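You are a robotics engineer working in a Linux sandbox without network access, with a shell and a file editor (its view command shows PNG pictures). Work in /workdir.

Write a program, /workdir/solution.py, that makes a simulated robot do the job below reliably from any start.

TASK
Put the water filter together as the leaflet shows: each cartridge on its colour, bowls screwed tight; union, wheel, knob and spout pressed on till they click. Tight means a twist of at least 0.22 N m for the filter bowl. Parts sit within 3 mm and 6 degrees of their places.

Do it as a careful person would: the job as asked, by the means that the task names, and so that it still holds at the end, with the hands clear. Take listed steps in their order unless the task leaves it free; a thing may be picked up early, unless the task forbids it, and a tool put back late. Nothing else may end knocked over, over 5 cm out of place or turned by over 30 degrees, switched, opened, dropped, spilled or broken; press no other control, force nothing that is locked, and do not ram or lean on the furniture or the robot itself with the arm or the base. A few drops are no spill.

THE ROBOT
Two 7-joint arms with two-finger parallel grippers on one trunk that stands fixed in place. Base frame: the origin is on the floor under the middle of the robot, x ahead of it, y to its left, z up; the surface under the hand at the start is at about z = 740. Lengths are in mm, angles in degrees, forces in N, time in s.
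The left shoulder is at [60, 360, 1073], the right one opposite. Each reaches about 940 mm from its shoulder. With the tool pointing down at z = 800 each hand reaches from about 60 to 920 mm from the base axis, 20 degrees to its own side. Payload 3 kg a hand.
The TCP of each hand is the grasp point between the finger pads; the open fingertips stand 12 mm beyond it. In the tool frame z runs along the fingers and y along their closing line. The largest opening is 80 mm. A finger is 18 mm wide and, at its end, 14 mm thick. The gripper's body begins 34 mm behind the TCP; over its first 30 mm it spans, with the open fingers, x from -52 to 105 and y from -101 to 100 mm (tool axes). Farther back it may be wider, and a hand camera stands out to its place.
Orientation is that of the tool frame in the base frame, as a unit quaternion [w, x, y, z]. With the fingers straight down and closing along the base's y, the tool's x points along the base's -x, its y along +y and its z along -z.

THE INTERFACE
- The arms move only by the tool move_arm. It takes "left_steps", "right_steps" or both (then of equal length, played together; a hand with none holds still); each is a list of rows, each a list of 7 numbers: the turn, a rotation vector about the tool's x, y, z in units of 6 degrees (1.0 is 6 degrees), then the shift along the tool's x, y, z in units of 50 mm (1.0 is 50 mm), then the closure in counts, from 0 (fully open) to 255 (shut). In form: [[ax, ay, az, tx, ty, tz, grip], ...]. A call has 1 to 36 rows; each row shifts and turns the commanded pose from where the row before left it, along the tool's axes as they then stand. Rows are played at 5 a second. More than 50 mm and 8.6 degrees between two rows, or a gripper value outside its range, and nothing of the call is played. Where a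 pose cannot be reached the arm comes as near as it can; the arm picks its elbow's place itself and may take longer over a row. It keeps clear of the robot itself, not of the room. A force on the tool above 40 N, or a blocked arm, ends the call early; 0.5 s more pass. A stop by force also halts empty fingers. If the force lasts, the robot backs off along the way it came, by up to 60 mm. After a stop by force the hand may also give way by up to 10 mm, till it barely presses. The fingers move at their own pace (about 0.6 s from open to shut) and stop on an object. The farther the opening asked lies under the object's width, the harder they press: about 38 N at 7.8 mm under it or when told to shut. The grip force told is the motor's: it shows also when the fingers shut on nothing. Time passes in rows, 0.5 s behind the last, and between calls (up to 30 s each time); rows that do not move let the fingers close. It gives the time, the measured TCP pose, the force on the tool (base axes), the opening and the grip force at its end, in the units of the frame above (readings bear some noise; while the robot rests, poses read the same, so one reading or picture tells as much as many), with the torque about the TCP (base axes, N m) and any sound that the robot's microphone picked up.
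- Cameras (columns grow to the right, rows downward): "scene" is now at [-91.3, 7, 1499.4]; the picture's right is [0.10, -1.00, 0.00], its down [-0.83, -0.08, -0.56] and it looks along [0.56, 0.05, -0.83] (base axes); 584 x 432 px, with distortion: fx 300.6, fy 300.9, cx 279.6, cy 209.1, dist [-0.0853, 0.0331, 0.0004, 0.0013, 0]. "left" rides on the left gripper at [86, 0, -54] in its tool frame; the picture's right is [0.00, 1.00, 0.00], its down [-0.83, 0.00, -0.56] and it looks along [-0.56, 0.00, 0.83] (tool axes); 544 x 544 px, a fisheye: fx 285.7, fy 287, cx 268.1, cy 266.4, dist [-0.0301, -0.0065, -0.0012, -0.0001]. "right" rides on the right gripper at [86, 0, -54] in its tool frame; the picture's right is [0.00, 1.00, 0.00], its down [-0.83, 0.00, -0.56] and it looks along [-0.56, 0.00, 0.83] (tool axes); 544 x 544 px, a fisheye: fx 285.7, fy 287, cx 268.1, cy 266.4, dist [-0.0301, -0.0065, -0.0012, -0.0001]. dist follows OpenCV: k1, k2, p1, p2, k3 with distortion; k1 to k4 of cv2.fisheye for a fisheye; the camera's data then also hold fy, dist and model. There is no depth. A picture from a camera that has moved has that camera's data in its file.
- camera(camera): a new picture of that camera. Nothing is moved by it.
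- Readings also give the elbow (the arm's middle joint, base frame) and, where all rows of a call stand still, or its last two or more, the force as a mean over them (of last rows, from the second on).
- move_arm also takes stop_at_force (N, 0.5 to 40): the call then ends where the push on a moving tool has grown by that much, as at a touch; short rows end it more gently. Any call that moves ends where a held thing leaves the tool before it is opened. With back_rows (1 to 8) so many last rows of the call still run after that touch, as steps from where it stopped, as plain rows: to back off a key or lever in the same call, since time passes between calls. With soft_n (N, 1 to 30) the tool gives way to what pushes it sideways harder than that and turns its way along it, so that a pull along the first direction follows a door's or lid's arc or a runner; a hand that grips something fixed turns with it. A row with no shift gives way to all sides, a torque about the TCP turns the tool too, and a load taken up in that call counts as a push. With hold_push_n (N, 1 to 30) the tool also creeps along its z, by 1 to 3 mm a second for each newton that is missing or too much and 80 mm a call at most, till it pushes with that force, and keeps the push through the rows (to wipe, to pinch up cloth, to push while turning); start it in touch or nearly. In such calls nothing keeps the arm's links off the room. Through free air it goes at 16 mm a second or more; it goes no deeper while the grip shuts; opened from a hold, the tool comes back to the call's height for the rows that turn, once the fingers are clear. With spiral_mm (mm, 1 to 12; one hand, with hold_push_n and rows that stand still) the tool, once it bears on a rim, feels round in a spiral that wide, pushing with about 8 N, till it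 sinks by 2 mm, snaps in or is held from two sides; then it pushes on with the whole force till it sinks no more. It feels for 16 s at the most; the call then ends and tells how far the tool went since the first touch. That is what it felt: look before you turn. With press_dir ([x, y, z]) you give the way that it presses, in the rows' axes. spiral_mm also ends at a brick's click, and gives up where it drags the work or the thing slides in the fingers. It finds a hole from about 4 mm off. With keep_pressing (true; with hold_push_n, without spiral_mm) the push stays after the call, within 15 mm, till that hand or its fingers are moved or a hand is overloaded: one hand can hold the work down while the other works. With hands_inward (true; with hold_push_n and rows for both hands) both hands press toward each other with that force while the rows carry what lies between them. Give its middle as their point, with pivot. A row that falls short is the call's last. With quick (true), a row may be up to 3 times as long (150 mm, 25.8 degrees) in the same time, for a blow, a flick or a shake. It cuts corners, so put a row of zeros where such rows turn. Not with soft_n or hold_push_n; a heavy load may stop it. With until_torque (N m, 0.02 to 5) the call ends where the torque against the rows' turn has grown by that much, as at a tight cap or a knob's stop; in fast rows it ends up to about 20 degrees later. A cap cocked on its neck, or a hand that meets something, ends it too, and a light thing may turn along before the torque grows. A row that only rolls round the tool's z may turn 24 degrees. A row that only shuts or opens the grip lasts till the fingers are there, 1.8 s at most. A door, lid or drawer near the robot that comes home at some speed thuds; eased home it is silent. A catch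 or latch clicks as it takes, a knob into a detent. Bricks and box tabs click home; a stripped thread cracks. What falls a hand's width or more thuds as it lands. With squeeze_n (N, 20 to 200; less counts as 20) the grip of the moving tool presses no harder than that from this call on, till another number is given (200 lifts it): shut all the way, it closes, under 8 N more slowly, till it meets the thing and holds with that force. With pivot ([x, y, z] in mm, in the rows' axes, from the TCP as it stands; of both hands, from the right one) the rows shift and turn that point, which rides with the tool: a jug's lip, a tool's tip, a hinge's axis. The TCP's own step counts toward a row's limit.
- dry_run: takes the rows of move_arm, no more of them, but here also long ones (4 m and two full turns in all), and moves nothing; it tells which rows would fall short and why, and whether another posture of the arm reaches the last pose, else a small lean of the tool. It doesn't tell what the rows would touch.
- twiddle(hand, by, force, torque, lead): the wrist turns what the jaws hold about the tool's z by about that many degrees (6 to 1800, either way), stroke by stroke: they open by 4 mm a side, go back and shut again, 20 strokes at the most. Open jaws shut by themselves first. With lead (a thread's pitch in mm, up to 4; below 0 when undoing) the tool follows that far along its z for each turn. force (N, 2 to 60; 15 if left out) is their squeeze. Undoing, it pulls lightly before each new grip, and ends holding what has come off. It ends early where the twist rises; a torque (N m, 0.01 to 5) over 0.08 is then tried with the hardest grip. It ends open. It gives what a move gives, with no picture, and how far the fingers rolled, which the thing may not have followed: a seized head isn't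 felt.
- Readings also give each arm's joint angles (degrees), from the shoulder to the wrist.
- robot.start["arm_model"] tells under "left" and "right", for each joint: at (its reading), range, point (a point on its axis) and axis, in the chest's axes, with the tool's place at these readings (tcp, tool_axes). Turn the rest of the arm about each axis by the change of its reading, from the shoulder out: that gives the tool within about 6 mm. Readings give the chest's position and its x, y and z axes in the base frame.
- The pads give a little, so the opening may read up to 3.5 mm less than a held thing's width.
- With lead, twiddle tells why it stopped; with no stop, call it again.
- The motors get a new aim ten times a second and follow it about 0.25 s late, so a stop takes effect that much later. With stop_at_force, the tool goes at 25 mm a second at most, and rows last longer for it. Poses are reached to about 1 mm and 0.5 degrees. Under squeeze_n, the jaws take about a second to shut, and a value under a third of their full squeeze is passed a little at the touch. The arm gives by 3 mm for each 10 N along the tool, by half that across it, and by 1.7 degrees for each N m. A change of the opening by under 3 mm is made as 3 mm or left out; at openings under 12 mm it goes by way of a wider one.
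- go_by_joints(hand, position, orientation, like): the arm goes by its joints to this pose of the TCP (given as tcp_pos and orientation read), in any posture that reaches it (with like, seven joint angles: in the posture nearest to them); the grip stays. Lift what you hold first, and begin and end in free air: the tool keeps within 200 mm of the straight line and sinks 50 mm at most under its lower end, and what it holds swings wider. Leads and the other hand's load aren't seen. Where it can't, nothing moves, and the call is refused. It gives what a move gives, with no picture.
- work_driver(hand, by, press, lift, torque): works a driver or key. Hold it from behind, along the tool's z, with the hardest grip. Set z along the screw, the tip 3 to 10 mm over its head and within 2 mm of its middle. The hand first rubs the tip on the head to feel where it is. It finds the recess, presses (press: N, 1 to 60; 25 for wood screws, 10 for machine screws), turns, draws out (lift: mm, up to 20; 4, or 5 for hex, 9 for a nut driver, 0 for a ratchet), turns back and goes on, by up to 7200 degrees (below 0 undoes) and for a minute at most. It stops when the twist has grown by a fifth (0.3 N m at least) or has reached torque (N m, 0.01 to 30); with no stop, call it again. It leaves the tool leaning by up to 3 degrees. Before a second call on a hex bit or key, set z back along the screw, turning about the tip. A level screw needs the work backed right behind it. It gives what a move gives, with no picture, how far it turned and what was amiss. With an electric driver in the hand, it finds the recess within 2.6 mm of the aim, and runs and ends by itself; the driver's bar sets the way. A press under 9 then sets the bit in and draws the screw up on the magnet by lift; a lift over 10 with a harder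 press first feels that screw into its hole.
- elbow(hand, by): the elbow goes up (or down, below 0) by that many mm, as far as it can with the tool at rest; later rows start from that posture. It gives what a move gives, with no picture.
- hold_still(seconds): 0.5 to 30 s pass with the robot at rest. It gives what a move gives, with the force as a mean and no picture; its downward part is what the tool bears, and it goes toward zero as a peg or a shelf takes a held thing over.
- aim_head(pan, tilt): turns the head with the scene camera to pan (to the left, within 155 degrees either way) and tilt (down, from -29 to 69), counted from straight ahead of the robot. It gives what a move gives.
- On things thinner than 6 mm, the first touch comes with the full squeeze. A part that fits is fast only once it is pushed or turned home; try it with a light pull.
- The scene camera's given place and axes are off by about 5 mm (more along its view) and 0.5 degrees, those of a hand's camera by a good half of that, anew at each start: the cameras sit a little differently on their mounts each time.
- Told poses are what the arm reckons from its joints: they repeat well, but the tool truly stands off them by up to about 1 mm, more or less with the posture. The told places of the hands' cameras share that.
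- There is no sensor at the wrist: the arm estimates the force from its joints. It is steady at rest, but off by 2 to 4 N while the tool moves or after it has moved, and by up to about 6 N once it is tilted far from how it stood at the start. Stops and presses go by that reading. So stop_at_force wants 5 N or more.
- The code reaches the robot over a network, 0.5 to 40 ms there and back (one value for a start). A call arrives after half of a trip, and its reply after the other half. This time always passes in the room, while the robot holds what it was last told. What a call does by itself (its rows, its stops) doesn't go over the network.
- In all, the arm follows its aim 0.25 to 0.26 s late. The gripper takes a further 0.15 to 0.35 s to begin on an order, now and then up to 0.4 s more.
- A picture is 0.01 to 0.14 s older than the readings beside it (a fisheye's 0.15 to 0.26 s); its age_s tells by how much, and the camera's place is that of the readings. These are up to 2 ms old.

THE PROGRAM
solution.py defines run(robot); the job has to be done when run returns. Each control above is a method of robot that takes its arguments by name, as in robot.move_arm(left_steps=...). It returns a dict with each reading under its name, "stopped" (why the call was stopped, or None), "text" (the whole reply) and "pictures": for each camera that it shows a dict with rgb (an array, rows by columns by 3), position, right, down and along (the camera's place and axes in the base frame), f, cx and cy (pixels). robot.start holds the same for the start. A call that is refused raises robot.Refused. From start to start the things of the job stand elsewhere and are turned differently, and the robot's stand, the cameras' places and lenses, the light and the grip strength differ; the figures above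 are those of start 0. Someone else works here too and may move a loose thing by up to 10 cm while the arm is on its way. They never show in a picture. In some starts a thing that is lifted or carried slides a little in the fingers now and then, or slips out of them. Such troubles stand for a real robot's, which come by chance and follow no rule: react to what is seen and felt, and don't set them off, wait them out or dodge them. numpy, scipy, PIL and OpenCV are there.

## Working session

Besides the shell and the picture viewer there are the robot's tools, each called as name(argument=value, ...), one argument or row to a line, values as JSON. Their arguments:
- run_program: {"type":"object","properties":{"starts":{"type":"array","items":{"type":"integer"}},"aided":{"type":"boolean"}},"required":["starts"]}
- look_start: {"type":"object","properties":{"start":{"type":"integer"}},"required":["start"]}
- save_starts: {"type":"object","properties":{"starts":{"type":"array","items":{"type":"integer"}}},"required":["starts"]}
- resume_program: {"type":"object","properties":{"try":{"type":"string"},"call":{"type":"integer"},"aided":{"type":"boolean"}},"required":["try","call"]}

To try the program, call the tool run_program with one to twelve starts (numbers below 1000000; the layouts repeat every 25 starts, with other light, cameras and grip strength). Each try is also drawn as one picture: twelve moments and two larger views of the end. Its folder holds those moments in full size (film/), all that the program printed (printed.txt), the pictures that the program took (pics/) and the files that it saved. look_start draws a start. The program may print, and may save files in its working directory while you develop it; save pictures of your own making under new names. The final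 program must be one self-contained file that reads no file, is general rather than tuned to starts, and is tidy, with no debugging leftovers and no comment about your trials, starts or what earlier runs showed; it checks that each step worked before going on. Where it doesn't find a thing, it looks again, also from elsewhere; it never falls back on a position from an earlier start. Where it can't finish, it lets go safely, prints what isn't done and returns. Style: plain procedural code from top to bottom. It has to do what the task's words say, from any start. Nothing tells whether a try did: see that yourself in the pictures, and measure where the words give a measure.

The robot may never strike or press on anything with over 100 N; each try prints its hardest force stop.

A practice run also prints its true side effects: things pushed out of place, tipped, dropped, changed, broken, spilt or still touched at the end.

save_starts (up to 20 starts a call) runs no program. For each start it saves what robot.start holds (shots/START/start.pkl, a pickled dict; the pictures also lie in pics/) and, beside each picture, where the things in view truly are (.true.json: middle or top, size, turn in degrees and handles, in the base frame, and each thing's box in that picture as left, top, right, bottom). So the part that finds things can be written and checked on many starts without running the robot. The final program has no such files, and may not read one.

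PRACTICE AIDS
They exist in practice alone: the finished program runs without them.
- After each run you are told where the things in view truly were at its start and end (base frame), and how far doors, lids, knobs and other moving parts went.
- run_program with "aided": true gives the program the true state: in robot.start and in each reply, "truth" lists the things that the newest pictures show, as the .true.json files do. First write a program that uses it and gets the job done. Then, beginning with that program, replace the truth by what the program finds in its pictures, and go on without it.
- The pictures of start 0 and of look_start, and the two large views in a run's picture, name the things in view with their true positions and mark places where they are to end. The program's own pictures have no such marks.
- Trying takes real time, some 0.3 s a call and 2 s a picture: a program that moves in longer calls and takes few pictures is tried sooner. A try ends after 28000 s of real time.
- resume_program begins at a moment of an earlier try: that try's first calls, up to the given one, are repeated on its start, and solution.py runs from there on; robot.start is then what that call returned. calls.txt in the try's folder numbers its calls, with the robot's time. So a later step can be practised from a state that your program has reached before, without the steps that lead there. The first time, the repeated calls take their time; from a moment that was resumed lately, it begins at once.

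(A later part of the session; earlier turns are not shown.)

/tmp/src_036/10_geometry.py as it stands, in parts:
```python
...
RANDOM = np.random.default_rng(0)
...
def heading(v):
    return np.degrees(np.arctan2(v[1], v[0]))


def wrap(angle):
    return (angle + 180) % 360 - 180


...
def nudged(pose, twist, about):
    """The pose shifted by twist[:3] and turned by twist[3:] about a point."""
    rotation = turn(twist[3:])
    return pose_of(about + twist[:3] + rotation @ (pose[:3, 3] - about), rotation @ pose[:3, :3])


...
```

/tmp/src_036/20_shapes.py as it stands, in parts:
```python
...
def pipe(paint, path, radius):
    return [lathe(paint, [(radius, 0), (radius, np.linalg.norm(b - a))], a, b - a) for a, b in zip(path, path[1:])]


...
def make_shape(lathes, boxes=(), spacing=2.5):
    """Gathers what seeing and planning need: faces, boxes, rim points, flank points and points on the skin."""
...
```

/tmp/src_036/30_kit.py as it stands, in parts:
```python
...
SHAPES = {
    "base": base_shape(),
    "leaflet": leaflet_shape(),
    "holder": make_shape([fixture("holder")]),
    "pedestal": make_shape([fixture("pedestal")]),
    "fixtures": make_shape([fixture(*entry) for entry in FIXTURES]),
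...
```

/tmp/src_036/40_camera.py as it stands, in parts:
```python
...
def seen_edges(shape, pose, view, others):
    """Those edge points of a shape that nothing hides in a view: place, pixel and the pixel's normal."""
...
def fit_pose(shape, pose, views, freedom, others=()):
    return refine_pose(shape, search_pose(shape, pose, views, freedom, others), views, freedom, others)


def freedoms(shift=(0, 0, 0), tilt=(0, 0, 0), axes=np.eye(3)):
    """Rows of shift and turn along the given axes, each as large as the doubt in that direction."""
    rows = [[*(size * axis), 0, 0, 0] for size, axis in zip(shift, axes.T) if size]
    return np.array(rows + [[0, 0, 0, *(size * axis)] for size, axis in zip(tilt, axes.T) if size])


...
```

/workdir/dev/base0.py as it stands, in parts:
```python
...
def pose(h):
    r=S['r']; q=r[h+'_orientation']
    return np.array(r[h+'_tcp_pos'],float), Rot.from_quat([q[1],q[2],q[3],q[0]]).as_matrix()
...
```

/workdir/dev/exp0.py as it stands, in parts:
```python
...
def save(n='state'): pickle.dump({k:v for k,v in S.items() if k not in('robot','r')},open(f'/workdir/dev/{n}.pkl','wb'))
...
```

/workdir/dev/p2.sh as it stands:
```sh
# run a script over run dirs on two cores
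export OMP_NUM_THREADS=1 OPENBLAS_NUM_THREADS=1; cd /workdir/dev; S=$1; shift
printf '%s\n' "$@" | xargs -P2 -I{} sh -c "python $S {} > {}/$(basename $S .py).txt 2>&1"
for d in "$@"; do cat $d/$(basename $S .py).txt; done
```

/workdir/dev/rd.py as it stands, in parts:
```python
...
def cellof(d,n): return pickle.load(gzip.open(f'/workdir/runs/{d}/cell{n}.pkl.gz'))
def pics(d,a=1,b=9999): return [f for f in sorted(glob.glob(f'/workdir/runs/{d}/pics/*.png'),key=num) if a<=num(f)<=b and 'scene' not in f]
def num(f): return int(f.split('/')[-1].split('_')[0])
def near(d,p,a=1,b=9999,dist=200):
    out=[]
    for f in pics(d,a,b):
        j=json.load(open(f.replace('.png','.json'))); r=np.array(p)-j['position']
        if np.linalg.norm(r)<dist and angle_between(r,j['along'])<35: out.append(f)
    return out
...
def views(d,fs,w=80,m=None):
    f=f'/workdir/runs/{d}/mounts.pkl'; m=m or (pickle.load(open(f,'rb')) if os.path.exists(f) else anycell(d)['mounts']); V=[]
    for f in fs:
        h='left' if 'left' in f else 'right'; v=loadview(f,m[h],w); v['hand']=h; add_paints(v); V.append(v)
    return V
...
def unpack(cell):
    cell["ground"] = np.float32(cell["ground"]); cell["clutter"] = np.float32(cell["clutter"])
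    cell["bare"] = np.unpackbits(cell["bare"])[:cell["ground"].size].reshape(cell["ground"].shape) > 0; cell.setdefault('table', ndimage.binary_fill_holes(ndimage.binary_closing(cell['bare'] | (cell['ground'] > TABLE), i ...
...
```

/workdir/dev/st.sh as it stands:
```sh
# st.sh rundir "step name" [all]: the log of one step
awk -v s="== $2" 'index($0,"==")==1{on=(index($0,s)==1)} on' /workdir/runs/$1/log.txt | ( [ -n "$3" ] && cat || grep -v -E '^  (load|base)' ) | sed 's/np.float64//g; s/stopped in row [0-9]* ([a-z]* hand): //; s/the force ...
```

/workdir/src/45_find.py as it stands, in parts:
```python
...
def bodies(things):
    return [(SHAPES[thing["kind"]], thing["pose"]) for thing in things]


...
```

```bash
cd /workdir; for d in runs/03[2-9]_*; do [ -f $d/log.txt ] && awk -v d=$(basename $d) '/^==/{s=$2" "$3} /left the tool|thud/{ if (prev !~ /SPOIL/) print d, s, "| prev:", substr(prev,1,40), "|", substr($0,1,70)} {prev=$0}' $d/log.txt; done | sed 's/  */ /g'; sh dev/st.sh 039_start54 "spout" all | sed -n 6,22p
```

```text
035_start38 spout call | prev: push [ 3.2 -1.4 -18.2] [0.3, -0.8, 0. | ! move_arm thud None
035_start40 bowl 3 | prev: shut 32.8 37.4 of 34.4 | ! move_arm None stopped in row 4 (right hand): the held thing left 
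036_start44 wheel call | prev: shut 30.8 29.8 of 31.8 | ! move_arm thud stopped in row 10 (left hand): the held thing left 
036_start46 black cartridge | prev: shut 35.6 33.9 of 37.0 | ! move_arm None stopped in row 4 (left hand): the held thing left t
039_start50 spout call | prev: shut 8.6 29.8 of 9.8 | ! move_arm None stopped in row 4 (right hand): the held thing left 
039_start52 orange cartridge | prev: shut 36.4 31.2 of 37.0 | ! move_arm thud stopped in row 16 (left hand): the held thing left 
039_start52 bowl 2 | prev: shut 33.0 31.0 of 34.4 | ! move_arm None stopped in row 4 (left hand): the held thing left t
039_start52 knob call | prev: shut 23.9 31.3 of 25.2 | ! move_arm thud None
039_start53 seal 3 | prev: shut 3.8 45.5 of 3.9 | ! move_arm None stopped in row 2 (left hand): the held thing left t
039_start54 wheel call | prev: shut 31.0 33.7 of 31.8 | ! move_arm thud None
039_start55 disc 2 | prev: shut 40.6 29.3 of 41.8 | ! move_arm thud stopped in row 7 (left hand): the held thing left t
039_start55 bowl 1 | prev: shut 33.0 28.8 of 34.4 | ! move_arm thud stopped in row 5 (left hand): the held thing left t
 shut 9.6 33.5 of 9.8
 base [-0.2 -0.4 -0.4] -0.1 [0.42, 0.41]
 watch [255 -24 290] 6.3 1.0 0.0
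 base [-0.3 0. -0.5] -0.2 [0.42, 0.43]
 side [-0.8 0.2 1. ] 0.7
 load [0.9 0.1 1.1] [0.1 0.4 0.4] 0.7
 load [1.4 0.1 0.9] [ 0.1 -0.3 0.8] 0.7
 load is r0.00 [365, 188, 873] t1 w 9.6
 insert [-0.4 0.1 1.7] [0.3, -2.0, -0.5] 0
 ! move_arm snap touch
 push [-0.1 1. 0.5] [-2.0, -5.1, 1.0] 1
 base [-2.5 -2.8 0.1] 0.5 [0.31, 0.33]
 seen [3.3 0.4 0.2] r0.66 [365, 183, 845] t0 0.5
inspect left spout r0.59 [364, 185, 846] t0
 nudge inf None
leaflet ['r0.80 [792, 75, 874] t60 c0.63']
spout ['r0.23 [364, 188, 814] t2 c0.23', 'r0.24 [394, 742, 749] t90 c0.14']
```

```bash
cd /workdir/dev; grep -n "def overlay" -A14 lib.py; ls ../runs/039_start54/s*spout.jpg | head -5; python - <<'EOF'
from rd import *
d='039_start54'
for f in near(d,[368,157,800],0,9999,330):
    j=json.load(open(f.replace('.png','.json')))
    if 640<num(f)<900: print(num(f),f.split('_')[-1][0], np.round(j['position']), end=' | ')
EOF
grep -h "^  base" ../runs/03[69]*/log.txt | python -c "
import sys,re,numpy as np
R=[[float(x) for x in re.findall(r'-?\d+\.?\d*',l.replace('np.float64',''))] for l in sys.stdin]
R=np.array([r for r in R if len(r)==6]); d=np.linalg.norm(R[:,:2],axis=1); print(len(R)); 
for r in R[d>1.6]: print(r)"
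```

```text
15:def overlay(view, things, box=None, sc=4, size=None):
16-    pts=[seen_edges(s,p,view,[t for t in things if t[1] is not p])[1] for s,p in things]
17-    pts=np.vstack(pts)
18-    if box is None:
19-        if not len(pts): return np.zeros((size or 10,size or 10,3),np.uint8)
20-        lo,hi=pts.min(0)-10,pts.max(0)+10
21-        if size: m=(lo+hi)/2; r=(hi-lo).max()/2; lo,hi=m-r,m+r
22-        box=(*lo,*hi)
23-    if size: sc=size/(box[2]-box[0])
24-    W,H=(size,size) if size else (int((box[2]-box[0])*sc),int((box[3]-box[1])*sc))
25-    M=np.array([[sc,0,-box[0]*sc],[0,sc,-box[1]*sc]])
26-    im=cv2.warpAffine(view['rgb'],M,(W,H),flags=cv2.INTER_CUBIC)
27-    for p in pts: cv2.circle(im,tuple(int(x) for x in np.round((p-box[:2])*sc*16)),14,(0,255,255),-1,cv2.LINE_AA,4)
28-    cv2.putText(im,view.get('name',''),(2,10),0,.35,(255,255,0),1)
29-    return im
../runs/039_start54/s072_inspect_spout.jpg
../runs/039_start54/s073_pregrasp_spout.jpg
../runs/039_start54/s074_hover_spout.jpg
../runs/039_start54/s075_fit_spout.jpg
../runs/039_start54/s076_inspect_spout.jpg
696 r [459. 264. 870.] | 700 r [461. 264. 847.] | 709 r [464. 264. 850.] | 724 r [380.  65. 974.] | 728 r [376.  65. 953.] | 729 l [435. 415. 936.] | 737 r [376.  63. 955.] | 740 l [487. 184. 973.] | 742 l [ 349.  209. 1017.] | 803 l [471. 250. 940.] | 805 l [348. 214. 986.] | 809 r [246. 111. 934.] | 811 r [397.  98. 961.] | 870 l [628. 164. 991.] | 432
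[-0.8  -1.5  -0.4  -0.    0.67  0.67]
[-4.1  -1.6  -0.4  -0.4   0.44  0.41]
[1.   1.3  0.2  0.4  0.47 0.47]
[ 0.4  -3.6   0.2  -1.7   0.33  0.36]
[-0.8  -1.4  -0.2   0.4   0.69  0.71]
[ 1.2  -1.6   0.4   0.2   0.74  0.74]
[ 1.1  -1.9   1.4   0.3   0.73  0.73]
[ 0.4   1.6  -1.1  -0.3   0.67  0.67]
[-2.5  -2.8   0.1   0.5   0.31  0.33]
```

```bash
cd /workdir/dev; python - <<'EOF'
from rd import *
d='039_start54'
cell=unpack(cellof(d,16)); B=cell['base']['pose']
V=views(d,pics(d,724,724)+pics(d,737,737),60)+views(d,pics(d,740,742))
ims=[]
for v in V:
    th=[(SHAPES['base'],B)]+bodies(cell['things'][1:])
    pts=seen_edges(SHAPES['base'],B,v,bodies(cell['things'][1:]))[1]
    im=v['rgb'].copy()
    for p in pts: cv2.circle(im,tuple(int(x) for x in np.round(p*16)),12,(0,255,255),-1,cv2.LINE_AA,4)
    ims.append(im[60:480]); print(len(pts))
Image.fromarray(np.vstack([np.hstack(ims[:2]),np.hstack(ims[2:])])).save('/tmp/m.png')
EOF
sed -n 75,175p ../src/40_camera.py
```

```text
158
149
201
255


def pixel_motion(view, points, about, freedom):
    """How far the points' pixels move for one unit of each freedom (rows of shift and turn)."""
    moves = freedom[:, None, :3] + np.cross(np.radians(freedom[:, None, 3:]), points - about)
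    return (project(view, points + 0.01 * moves) - project(view, points)) * 100


def nearest_edges(view, pixels, normals, reach):
    """How far along each normal the picture's edge lies, and how clear it is (0 to 1)."""
    steps = np.arange(-reach - 2, reach + 2.01, 0.5)
    across, along = pixels[:, None] + steps[:, None] * normals[:, None], normals[:, None, ::-1] * [1, -1]
    profile = sum(lookup(view["image"], across + k * along) for k in (-1.3, 0, 1.3)) / 3
    steps, strength = steps[2:-2], np.linalg.norm(profile[:, 4:] - profile[:, :-4], axis=2) / 2
    left, middle, right = strength[:, :-2], strength[:, 1:-1], strength[:, 2:]
    clearness = middle ** 2 / (middle ** 2 + faint_edge(lookup(view["image"], pixels))[:, None])
    rating = np.where((middle >= left) & (middle > right), clearness * np.exp(-0.5 * (steps[1:-1] / reach * 1.5) ** 2), 0)
    pick = np.arange(len(pixels)), rating.argmax(1)
    between = 0.25 * (left - right)[pick] / np.minimum((left - 2 * middle + right)[pick], -1e-6)
    found = rating[pick] > 0
    return np.where(found, steps[1:-1][pick[1]] + between, 0), np.where(found, clearness[pick], 0)


def search_pose(shape, pose, views, freedom, others):
    """Tries many poses within about two units of each freedom and keeps the one that lies best on edges."""
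    about, groups = apply(pose, shape["middle"]), []
    for view in views:
        points, pixels, normals = seen_edges(shape, pose, view, others)
        keep = RANDOM.permutation(len(points))[:max(60, 300 // len(views))]
        doubled = np.column_stack([normals[:, 0] ** 2 - normals[:, 1] ** 2, 2 * normals[:, 0] * normals[:, 1]])
        groups.append((view["edges"], pixels[keep], doubled[keep], pixel_motion(view, points[keep], about, freedom)))
    total = sum(len(group[1]) for group in groups) + 1e-9
    best = np.zeros((1, len(freedom)))
    for spread, count in ((1.0, 1000), (0.4, 500), (0.2, 400), (0.08, 300)):
        tries = np.vstack([best, best[RANDOM.integers(len(best), size=count)] + RANDOM.normal(0, spread, (count, len(freedom)))])
        score = sum((lookup(edges, pixels + np.tensordot(tries, motion, 1)) * doubled).sum((1, 2))
                    for edges, pixels, doubled, motion in groups) / total - 0.004 * (tries ** 2).sum(1)
        best = tries[np.argsort(-score)[:int(16 * spread) + 3]]
    return nudged(pose, best[0] @ freedom, about)


def refine_pose(shape, pose, views, freedom, others=()):
    """Draws the shape's edges onto the nearest ones in the pictures; gives the pose and the share that matched."""
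    gone, matched = np.zeros(len(freedom)), 0.0
    for reach in (2.5, 2.0, 1.5, 1.5):
        about, rows = apply(pose, shape["middle"]), []
        for view in views:
            points, pixels, normals = seen_edges(shape, pose, view, others)
            if len(points):
                motion = (pixel_motion(view, points, about, freedom) * normals).sum(2).T
                rows.append(np.column_stack([motion, *nearest_edges(view, pixels, normals, reach)]))
        if sum(map(len, rows)) < 12:
            return pose, 0.0
        rows = np.vstack(rows)
        motion, gap, clearness, step = rows[:, :-2], rows[:, -2], rows[:, -1], np.zeros(len(freedom))
        for _ in range(5):
            weight = clearness / (1 + ((gap - motion @ step) / (0.4 * reach)) ** 2) ** 2
            step = np.linalg.solve((motion.T * weight) @ motion + 2 * np.eye(len(step)), (motion.T * weight) @ gap - 2 * gone)
        gone += step
        pose = nudged(pose, step @ freedom, about)
        matched = np.mean(clearness * (np.abs(gap - motion @ step) < 1.0))
    return pose, matched


def fit_pose(shape, pose, views, freedom, others=()):
    return refine_pose(shape, search_pose(shape, pose, views, freedom, others), views, freedom, others)


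def freedoms(shift=(0, 0, 0), tilt=(0, 0, 0), axes=np.eye(3)):
    """Rows of shift and turn along the given axes, each as large as the doubt in that direction."""
    rows = [[*(size * axis), 0, 0, 0] for size, axis in zip(shift, axes.T) if size]
    return np.array(rows + [[0, 0, 0, *(size * axis)] for size, axis in zip(tilt, axes.T) if size])


def calibrate(views, base):
    """How a camera truly sits on its hand, and where the base stands, from several views of the base."""
    shape, doubt = SHAPES["base"], np.array([2.5, 2.5, 4, 0.3, 0.3, 0.3, 20, 20, 0.7, 0.1, 0.1, 3])
    alone = [fit_pose(shape, base, [view], freedoms((3, 3, 3), (0.5, 0.5, 1)))[0] for view in views]

    def placed(x):
        mount = pose_of(x[:3], turn(x[3:6]))
        return mount, nudged(base, x[6:], base[:3, 3]), [{**view, "pose": view["told"] @ mount} for view in views]

    def misfit(x, sightings):
        _, pose, moved = placed(x)
        gaps = [((project(view, apply(pose, points)) - pixels) * normals).sum(1)
                for view, (points, pixels, normals) in zip(moved, sightings)]
        return np.concatenate([np.arcsinh(3 * np.concatenate(gaps)) / 3, x / doubt])

    x = np.zeros(12)
    for reach in (0, 2.5, 1.5, 1.5):
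        _, pose, moved = placed(x)
        sightings = []
        for view, own in zip(moved if reach else views, [pose] * len(views) if reach else alone):
            points, pixels, normals = seen_edges(shape, own, view, ())
            gap, clearness = nearest_edges(view, pixels, normals, max(reach, 1.5))
            sightings.append((apply(inverse(own), points), pixels + gap[:, None] * normals, normals * clearness[:, None]))
        x = least_squares(misfit, x, args=(sightings,)).x
    return placed(x)[:2]
```

View /tmp/m.png

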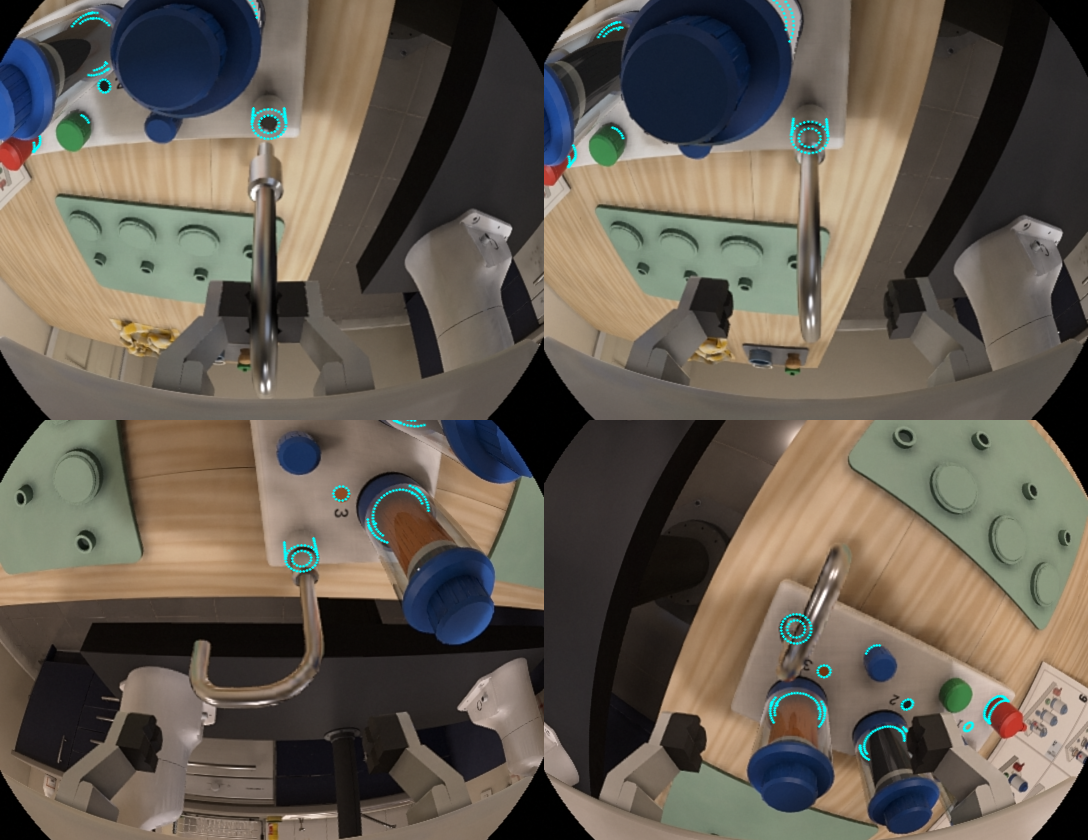

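```bash
cd /workdir; cat src/20_shapes.py; sed -n 48,74p src/40_camera.py
```

```text
# ---------------------------------------------------------------------------
# Shapes: turned profiles and boxes, each face with a paint.
# ---------------------------------------------------------------------------

PAINTS = ["white", "red", "green", "blue", "orange", "cream", "black", "grey", "metal", "mat", "wood", "glass"]
PAINT = {name: k for k, name in enumerate(PAINTS)}


def lathe(paint, profile, at=(0, 0, 0), axis=Z):
    """Faces of a profile of (radius, height[, paint from here on]) points, walked with the solid on the left."""
    faces = []
    for a, b in zip(profile, profile[1:]):
        paint = a[2] if len(a) > 2 else paint
        faces.append([*at, *unit(axis), a[0], a[1], b[0], b[1], PAINT[paint]])
    return faces


def pipe(paint, path, radius):
    return [lathe(paint, [(radius, 0), (radius, np.linalg.norm(b - a))], a, b - a) for a, b in zip(path, path[1:])]


def face_normal(face):
    return unit([face[9] - face[7], face[6] - face[8]])


def ring_of(face, radius, spacing, least):
    """Unit vectors all round a face's axis."""
    count = max(least, int(2 * np.pi * radius / spacing))
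    angles = (np.arange(count) + 0.5) * 2 * np.pi / count
    across = turn_onto(Z, face[3:6])
    return np.outer(np.cos(angles), across[:, 0]) + np.outer(np.sin(angles), across[:, 1])


def make_shape(lathes, boxes=(), spacing=2.5):
    """Gathers what seeing and planning need: faces, boxes, rim points, flank points and points on the skin."""
    rims, flanks, skin = [], [], []
    for faces in map(np.array, lathes):
        closed = np.allclose(faces[0, 6:8], faces[-1, 8:10])
        for a, b in zip(faces, np.roll(faces, -1, 0) if closed else faces[1:]):
            na, nb, out = face_normal(a), face_normal(b), ring_of(a, a[8], spacing, 14)
            convex = na[0] * nb[1] - na[1] * nb[0] > 0
            crease = a[10] != b[10] or (convex and na @ nb < 0.88)
            if a[8] > 0 and (crease or convex):
                rims.append(np.column_stack([a[:3] + a[9] * a[3:6] + a[8] * out, np.cross(a[3:6], out),
                                             na[0] * out + na[1] * a[3:6], nb[0] * out + nb[1] * a[3:6],
                                             np.full(len(out), crease)]))
        for face in faces:
            normal, length = face_normal(face), np.linalg.norm(face[8:10] - face[6:8])
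            count = max(1, round(length / spacing))
            for k in range(count):
                radius, height = face[6:8] + (face[8:10] - face[6:8]) * (k + 0.5) / count
                if normal[0] > 0.9 and length > 2:
                    flanks.append([*face[:6], radius, height, *normal])
                out = ring_of(face, radius, 1.6 * spacing, 5)
                skin.append(np.column_stack([face[:3] + height * face[3:6] + radius * out,
                                             normal[0] * out + normal[1] * face[3:6], np.full(len(out), face[10])]))
    for low, high, paint in boxes:
        for normal in (X, Y, Z, -X, -Y):
            start, stop = np.where(normal > 0, high, low), np.where(normal < 0, low, high)
            side = grid(*[np.linspace(a, b, int(np.ceil((b - a) / 7)) + 1) for a, b in zip(start, stop)])
            skin.append(np.array([[*point, *normal, PAINT[paint]] for point in side.reshape(-1, 3)]))
    skin = np.vstack(skin)
    middle = (skin[:, :3].min(0) + skin[:, :3].max(0)) / 2
    return {"faces": np.array(sum(lathes, [])).reshape(-1, 11), "boxes": list(boxes), "skin": skin,
            "rims": np.vstack(rims + [np.zeros((0, 13))]), "flanks": np.array(flanks).reshape(-1, 10),
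            "middle": middle, "radius": np.linalg.norm(skin[:, :3] - middle, axis=1).max() + 2}


def cast(shape, eye, rays):
    """Distance to, and paint of, the first opaque face along each ray; all in the shape's own frame."""
    faces = shape["faces"][shape["faces"][:, 10] != PAINT["glass"]]
    offset, axis = eye - faces[:, :3], faces[:, 3:6]
    r0, z0, r1, z1 = faces[:, 6:10].T
    height, climb, outward = (offset * axis).sum(1), rays @ axis.T, rays @ offset.T
    flat = np.abs(z1 - z0) < 1e-6
    slope = (r1 - r0) / np.where(flat, 1, z1 - z0)
    radius = r0 + slope * (height - z0)
    a, b, c = 1 - climb ** 2, outward - height * climb, (offset ** 2).sum(1) - height ** 2
    with np.errstate(all="ignore"):
        t = (z0 - height) / climb
        reached = a * t * t + 2 * b * t + c
        best = np.where(flat & (t > 0) & ((reached - r0 ** 2) * (reached - r1 ** 2) <= 0), t, np.inf)
        a, b, c = a - (slope * climb) ** 2, b - radius * slope * climb, c - radius ** 2
        root = np.sqrt(b * b - a * c)
        for t in ((-b - root) / a, (-b + root) / a):
            z = height + t * climb
            best = np.where(~flat & (t > 0) & ((z - z0) * (z - z1) <= 0) & (t < best), t, best)
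        paints = list(faces[:, 10])
        for low, high, paint in shape["boxes"]:
            t0, t1 = (low - eye) / rays, (high - eye) / rays
            near, far = np.minimum(t0, t1).max(1), np.maximum(t0, t1).min(1)
            best = np.column_stack([best, np.where((near < far) & (near > 0), near, np.inf)])
            paints.append(PAINT[paint])
    distance = best.min(1)
    return distance, np.where(np.isfinite(distance), np.array(paints, int)[best.argmin(1)], -1)


def cast_all(things, eye, rays):
    """The same for several (shape, pose) pairs, in the base frame."""
    distance, paint = np.full(len(rays), np.inf), np.full(len(rays), -1)
    for shape, pose in things:
        middle = pose[:3, :3] @ shape["middle"] + pose[:3, 3] - eye
        near = np.flatnonzero((rays @ middle) ** 2 > middle @ middle - shape["radius"] ** 2)
        if len(near):
            d, p = cast(shape, apply(inverse(pose), eye), rays[near] @ pose[:3, :3])
            first = d < distance[near]
            distance[near[first]], paint[near[first]] = d[first], p[first]
    return distance, paint


def outline(shape, eye):
    """Points and tangents of the edges that a shape shows to an eye, in its own frame."""
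    rims, flanks = shape["rims"], shape["flanks"]
    first, second = (((eye - rims[:, :3]) * rims[:, k:k + 3]).sum(1) > 0 for k in (6, 9))
    rims = rims[(first != second) | (first & (rims[:, 12] > 0))]
    origin, axis, (radius, height, outward, upward) = flanks[:, :3], flanks[:, 3:6], flanks[:, 6:].T
    eye_height = ((eye - origin) * axis).sum(1)
    toward = eye - origin - eye_height[:, None] * axis
    cosine = (radius * outward - upward * (eye_height - height)) / (np.linalg.norm(toward, axis=1) * outward + 1e-9)
    shown = np.abs(cosine) < 0.9
    points, tangents = [rims[:, :3]], [rims[:, 3:6]]
    for side in (-1, 1):
        sine = side * np.sqrt(np.clip(1 - cosine ** 2, 0, 1))
        out = cosine[:, None] * unit(toward) + sine[:, None] * np.cross(axis, unit(toward))
        points.append((origin + height[:, None] * axis + radius[:, None] * out)[shown])
        tangents.append((outward[:, None] * axis - upward[:, None] * out)[shown])
    return np.vstack(points), np.vstack(tangents)


    hidden = np.isfinite(cast_all([view["gripper"]], view["told"][:3, 3], rays_through(view, pixels.reshape(-1, 2)))[0])
    within = np.linalg.norm(pixels - [view["cx"], view["cy"]], axis=2) < view["f"]
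    within[[0, -1]] = within[:, [0, -1]] = False
    for name, mask in (("within", within), ("clear", within & ~ndimage.binary_dilation(hidden.reshape(within.shape), iterations=3))):
        view[name] = cv2.resize(np.uint8(255 * mask), (breadth, height), interpolation=cv2.INTER_NEAREST)
    image = cv2.GaussianBlur(picture["rgb"].astype(np.float32), (0, 0), 1.0)
    gx, gy = (cv2.Scharr(image, -1, dx, 1 - dx) / 32 for dx in (1, 0))
    xx, xy, yy = (gx * gx).sum(2), (gx * gy).sum(2), (gy * gy).sum(2)
    view["image"] = np.int16(100 * image)
    view["edges"] = np.int16(100 * np.dstack([xx - yy, 2 * xy]) / (xx + yy + faint_edge(image))[..., None])
    return view


def seen_edges(shape, pose, view, others):
    """Those edge points of a shape that nothing hides in a view: place, pixel and the pixel's normal."""
    eye = view["pose"][:3, 3]
    points, tangents = outline(shape, apply(inverse(pose), eye))
    points, tangents = apply(pose, points), tangents @ pose[:3, :3].T
    pixels = project(view, points)
    along = project(view, points + 0.1 * tangents) - pixels
    normals = unit(along)[:, ::-1] * [1, -1]
    reach = np.linalg.norm(points - eye, axis=1)
    shown = (lookup(view["within"], pixels) > 0.99) & (np.linalg.norm(along, axis=1) * reach > 0.03 * view["f"])
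    sideways = unit(np.cross(tangents, points - eye)) * 0.15
    free = [cast_all([(shape, pose), view["gripper"], *others], eye, unit(points + side * sideways - eye))[0] > reach - 1.5 for side in (-1, 1)]
    shown &= free[0] | free[1]
    return points[shown], pixels[shown], normals[shown]
```

```bash
cd /workdir/dev; cat > t_asm.py <<'EOF'
from rd import *
def joined(shape, part, pose):
    tables = {}
    for key, count in (("faces", 2), ("rims", 4), ("flanks", 2), ("skin", 2)):
        rows = part[key].copy()
        rows[:, :3 * count] = rows[:, :3 * count] @ np.kron(np.eye(count), pose[:3, :3].T)
        rows[:, :3] += pose[:3, 3]
        tables[key] = np.vstack([shape[key], rows])
    return {**shape, **tables, "radius": 200}
d=sys.argv[1].split('/')[-1]
cell=unpack(cellof(d,13)); B=cell['base']['pose']; fitted=[t for t in cell['things'][1:] if 'seat' in t]
A=SHAPES['base']
for t in fitted:
    if t['kind']=='bowl': A=joined(A,SHAPES['bowl'],t['seat'])
def plate(hx,hy,z):
    c=np.array([(hx-8,hy,z),(8-hx,hy,z),(-hx,hy-8,z),(-hx,8-hy,z),(8-hx,-hy,z),(hx-8,-hy,z),(hx,8-hy,z),(hx,hy-8,z)],float)
    return make_shape([pipe('white',c[k:k+2],0.1)[0] for k in (0,2,4,6)],spacing=5)
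allp=pics(d); n=len(allp)
fs=[f for f in near(d,B[:3,3]+Z*40,0,9999,330)]
first=int(1.1*cell['calls']); fs=[f for f in fs if num(f)>first][:12]
oth=bodies(t for t in cell['things'][1:]); oth2=bodies(t for t in cell['things'][1:] if t['kind']!='bowl' or 'seat' not in t)
for v,f in zip(views(d,fs,40),fs):
    s=f"{d[-2:]} {num(f)}{v['hand'][0]}"
    for S,o in ((SHAPES['base'],oth),(A,oth2)):
        R=[]
        for k in range(4):
            g=nudged(B,np.r_[RANDOM.normal(0,[1,1,.3]),0,0,RANDOM.normal(0,.4)],B[:3,3])
            p,m=max((fit_pose(S,g,[v],sc*freedoms((1,1,.5),(0,0,.4)),o) for sc in (1,3)),key=lambda x:x[1])
            R.append([*(p-B)[:3,3],wrap(heading(p[:3,0])-heading(B[:3,0])),m])
        R=np.array(R); s+=f" | {np.median(R,0).round(1)[:4]} m{R[:,4].mean():.2f} sp{np.ptp(R[:,:2],axis=0).max():.1f}"
    print(s,flush=True)
EOF
sh p2.sh t_asm.py ../runs/039_start50 ../runs/039_start54 ../runs/039_start55 ../runs/036_start43 | sed 's/  */ /g'
```

```text
50 602l | [-0.3 -0.2 -0.2 0.1] m0.51 sp0.1 | [-0.2 -0.1 -2. 0.2] m0.48 sp0.1
50 690r | [-0.4 -1.4 -1.2 0.6] m0.48 sp0.2 | [-0.3 -1.3 -1. 0.3] m0.47 sp0.1
50 708l | [-0.5 -0.2 -0.3 0.2] m0.59 sp0.0 | [-0.5 -0.2 -0.3 0.2] m0.56 sp0.0
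50 711l | [-0.6 -0.2 -0.4 0.3] m0.55 sp0.0 | [-0.6 -0.3 -0.3 0.3] m0.55 sp0.0
50 716l | [-0.8 0. -0.5 0.3] m0.52 sp0.1 | [-0.7 -0. -0.4 0.2] m0.53 sp0.0
50 726l | [-0.5 -0.1 -0.4 0.3] m0.50 sp0.1 | [-0.4 -0.2 -0.2 0.3] m0.59 sp0.0
50 815r | [-0.9 -0.9 -1.3 0.5] m0.33 sp0.5 | [-0.5 -0.9 -1. 0.1] m0.40 sp0.7
50 820l | [-0.7 0.1 -0.7 0.5] m0.38 sp0.3 | [-0.4 0.3 -0.7 0.2] m0.45 sp0.4
50 839r | [-0.5 -1.3 -1.1 0.4] m0.47 sp0.1 | [-0.4 -1.3 -1. 0.3] m0.49 sp0.0
50 843r | [-0.2 -1.4 -1. 0.2] m0.42 sp0.2 | [-0.4 -1.3 -1. 0.3] m0.44 sp0.1
50 844l | [-0.4 0.4 -1.1 -0.1] m0.46 sp0.1 | [-0.5 -0. -0.9 0.1] m0.46 sp0.1
50 848r | [-0.7 -0.9 -1.2 0.3] m0.39 sp0.8 | [-0.4 -1.4 -0.9 0.3] m0.48 sp0.1
54 559l | [ 0. -0. -0. 0.] m0.61 sp0.1 | [-0.2 -0.1 -1. 0. ] m0.56 sp0.0
54 574r | [ 1.1 1.5 -0.2 -0.2] m0.63 sp0.4 | [ 1.3 0.6 0.5 -0.2] m0.52 sp0.5
54 583l | [ 0.1 -0. 0.1 -0. ] m0.53 sp0.1 | [-0. -0. -0.6 -0. ] m0.51 sp0.0
54 597l | [0.6 0.4 0.5 0.1] m0.59 sp0.0 | [0.5 0.4 0.5 0. ] m0.61 sp0.0
54 667l | [0.3 0.4 0.5 0.1] m0.59 sp0.0 | [0.3 0.4 0.5 0.1] m0.58 sp0.0
54 670l | [ 0.4 -0. 0.6 0.1] m0.51 sp0.0 | [0.3 0.1 0.6 0.1] m0.53 sp0.0
54 671r | [ 1.2 0.7 0.3 -0. ] m0.55 sp0.4 | [ 1. 1.1 -0.3 0.1] m0.52 sp0.1
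54 679l | [0.1 0.3 0.6 0.1] m0.50 sp0.1 | [0.1 0.4 0.7 0.1] m0.53 sp0.0
54 696r | [ 0.9 0.8 0.4 -0.1] m0.61 sp0.0 | [ 0.9 0.7 0.4 -0. ] m0.58 sp0.0
54 700r | [ 1. 1.1 0.3 -0. ] m0.58 sp0.0 | [ 1. 1. 0.2 -0.1] m0.55 sp0.0
54 701l | [ 0.5 0.4 0.1 -0.1] m0.49 sp0.2 | [ 0.2 0.2 -0.1 -0.1] m0.48 sp0.1
54 709r | [ 1. 1.2 0.3 -0. ] m0.46 sp0.1 | [ 1. 1.1 0.2 -0.1] m0.53 sp0.1
55 822l | [ 0.5 0. -0.5 -0.1] m0.48 sp0.2 | [ 0.6 -0.1 -0.5 -0. ] m0.44 sp0.4
55 823r | [-1.2 0.7 0.2 -0.6] m0.65 sp0.2 | [-0.8 0.9 -1.5 -0.6] m0.52 sp0.0
55 831l | [ 0.1 0.2 -0.3 -0.1] m0.64 sp0.2 | [ 0. 0.1 -0.2 -0.1] m0.57 sp0.0
55 843r | [-1.3 1. -0.2 -0.5] m0.60 sp0.0 | [-1.3 0.7 -0.4 -0.6] m0.55 sp0.0
55 846r | [-1.3 0.9 -0.2 -0.6] m0.58 sp0.0 | [-1.3 0.7 -0.4 -0.7] m0.54 sp0.1
55 855r | [-1.3 1.1 -0.2 -0.6] m0.50 sp0.0 | [-1.3 1. -0.2 -0.6] m0.58 sp0.0
55 867r | [-1.4 0.7 -0.2 -0.6] m0.50 sp0.0 | [-1.4 0.5 -0.3 -0.7] m0.53 sp0.1
55 870r | [-1. 0.4 -0.3 -0.7] m0.46 sp0.1 | [-1.1 0.4 -0.3 -0.7] m0.49 sp0.1
55 879r | [-1.2 0.8 0.1 -0.7] m0.45 sp0.0 | [-1.1 0.6 -0.1 -0.7] m0.51 sp0.0
43 735r | [1.4 0.3 0.3 0.3] m0.59 sp0.5 | [1. 0.3 0.6 0.2] m0.51 sp0.4
43 744l | [ 0. -0.4 -0.1 -0.1] m0.50 sp0.1 | [-0.2 -0.4 -1.4 -0.1] m0.50 sp0.1
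43 757l | [ 0.2 0.2 0.1 -0.1] m0.57 sp0.0 | [ 0.2 0.2 0.1 -0.1] m0.53 sp0.0
43 760l | [ 0. -0. 0.5 -0.1] m0.53 sp0.0 | [-0. -0. 0.4 -0.2] m0.53 sp0.0
43 761r | [0.9 0.8 0.4 0.2] m0.57 sp0.8 | [0.6 0.7 0.5 0.2] m0.54 sp0.1
43 769l | [ 0.1 -0.1 0.1 -0. ] m0.49 sp0.1 | [ 0.1 -0.1 0.1 -0.1] m0.52 sp0.0
43 780l | [ 0. 0.5 0.5 -0.1] m0.63 sp0.0 | [ 0. 0.4 0.5 -0.1] m0.54 sp0.0
43 783l | [-0.1 0.2 0.6 -0.2] m0.60 sp0.1 | [-0.1 0.2 0.5 -0.2] m0.53 sp0.1
43 784r | [1.1 1.3 0.7 0.2] m0.51 sp0.7 | [0.7 1.6 0.3 0.2] m0.49 sp0.2
43 793l | [-0.1 0.3 0.3 -0.3] m0.50 sp0.1 | [-0.1 0.4 0.3 -0.3] m0.57 sp0.0
43 811l | [-0. 0.4 0.3 -0.2] m0.38 sp0.5 | [-0.1 0.1 0.3 -0.3] m0.45 sp0.6
```

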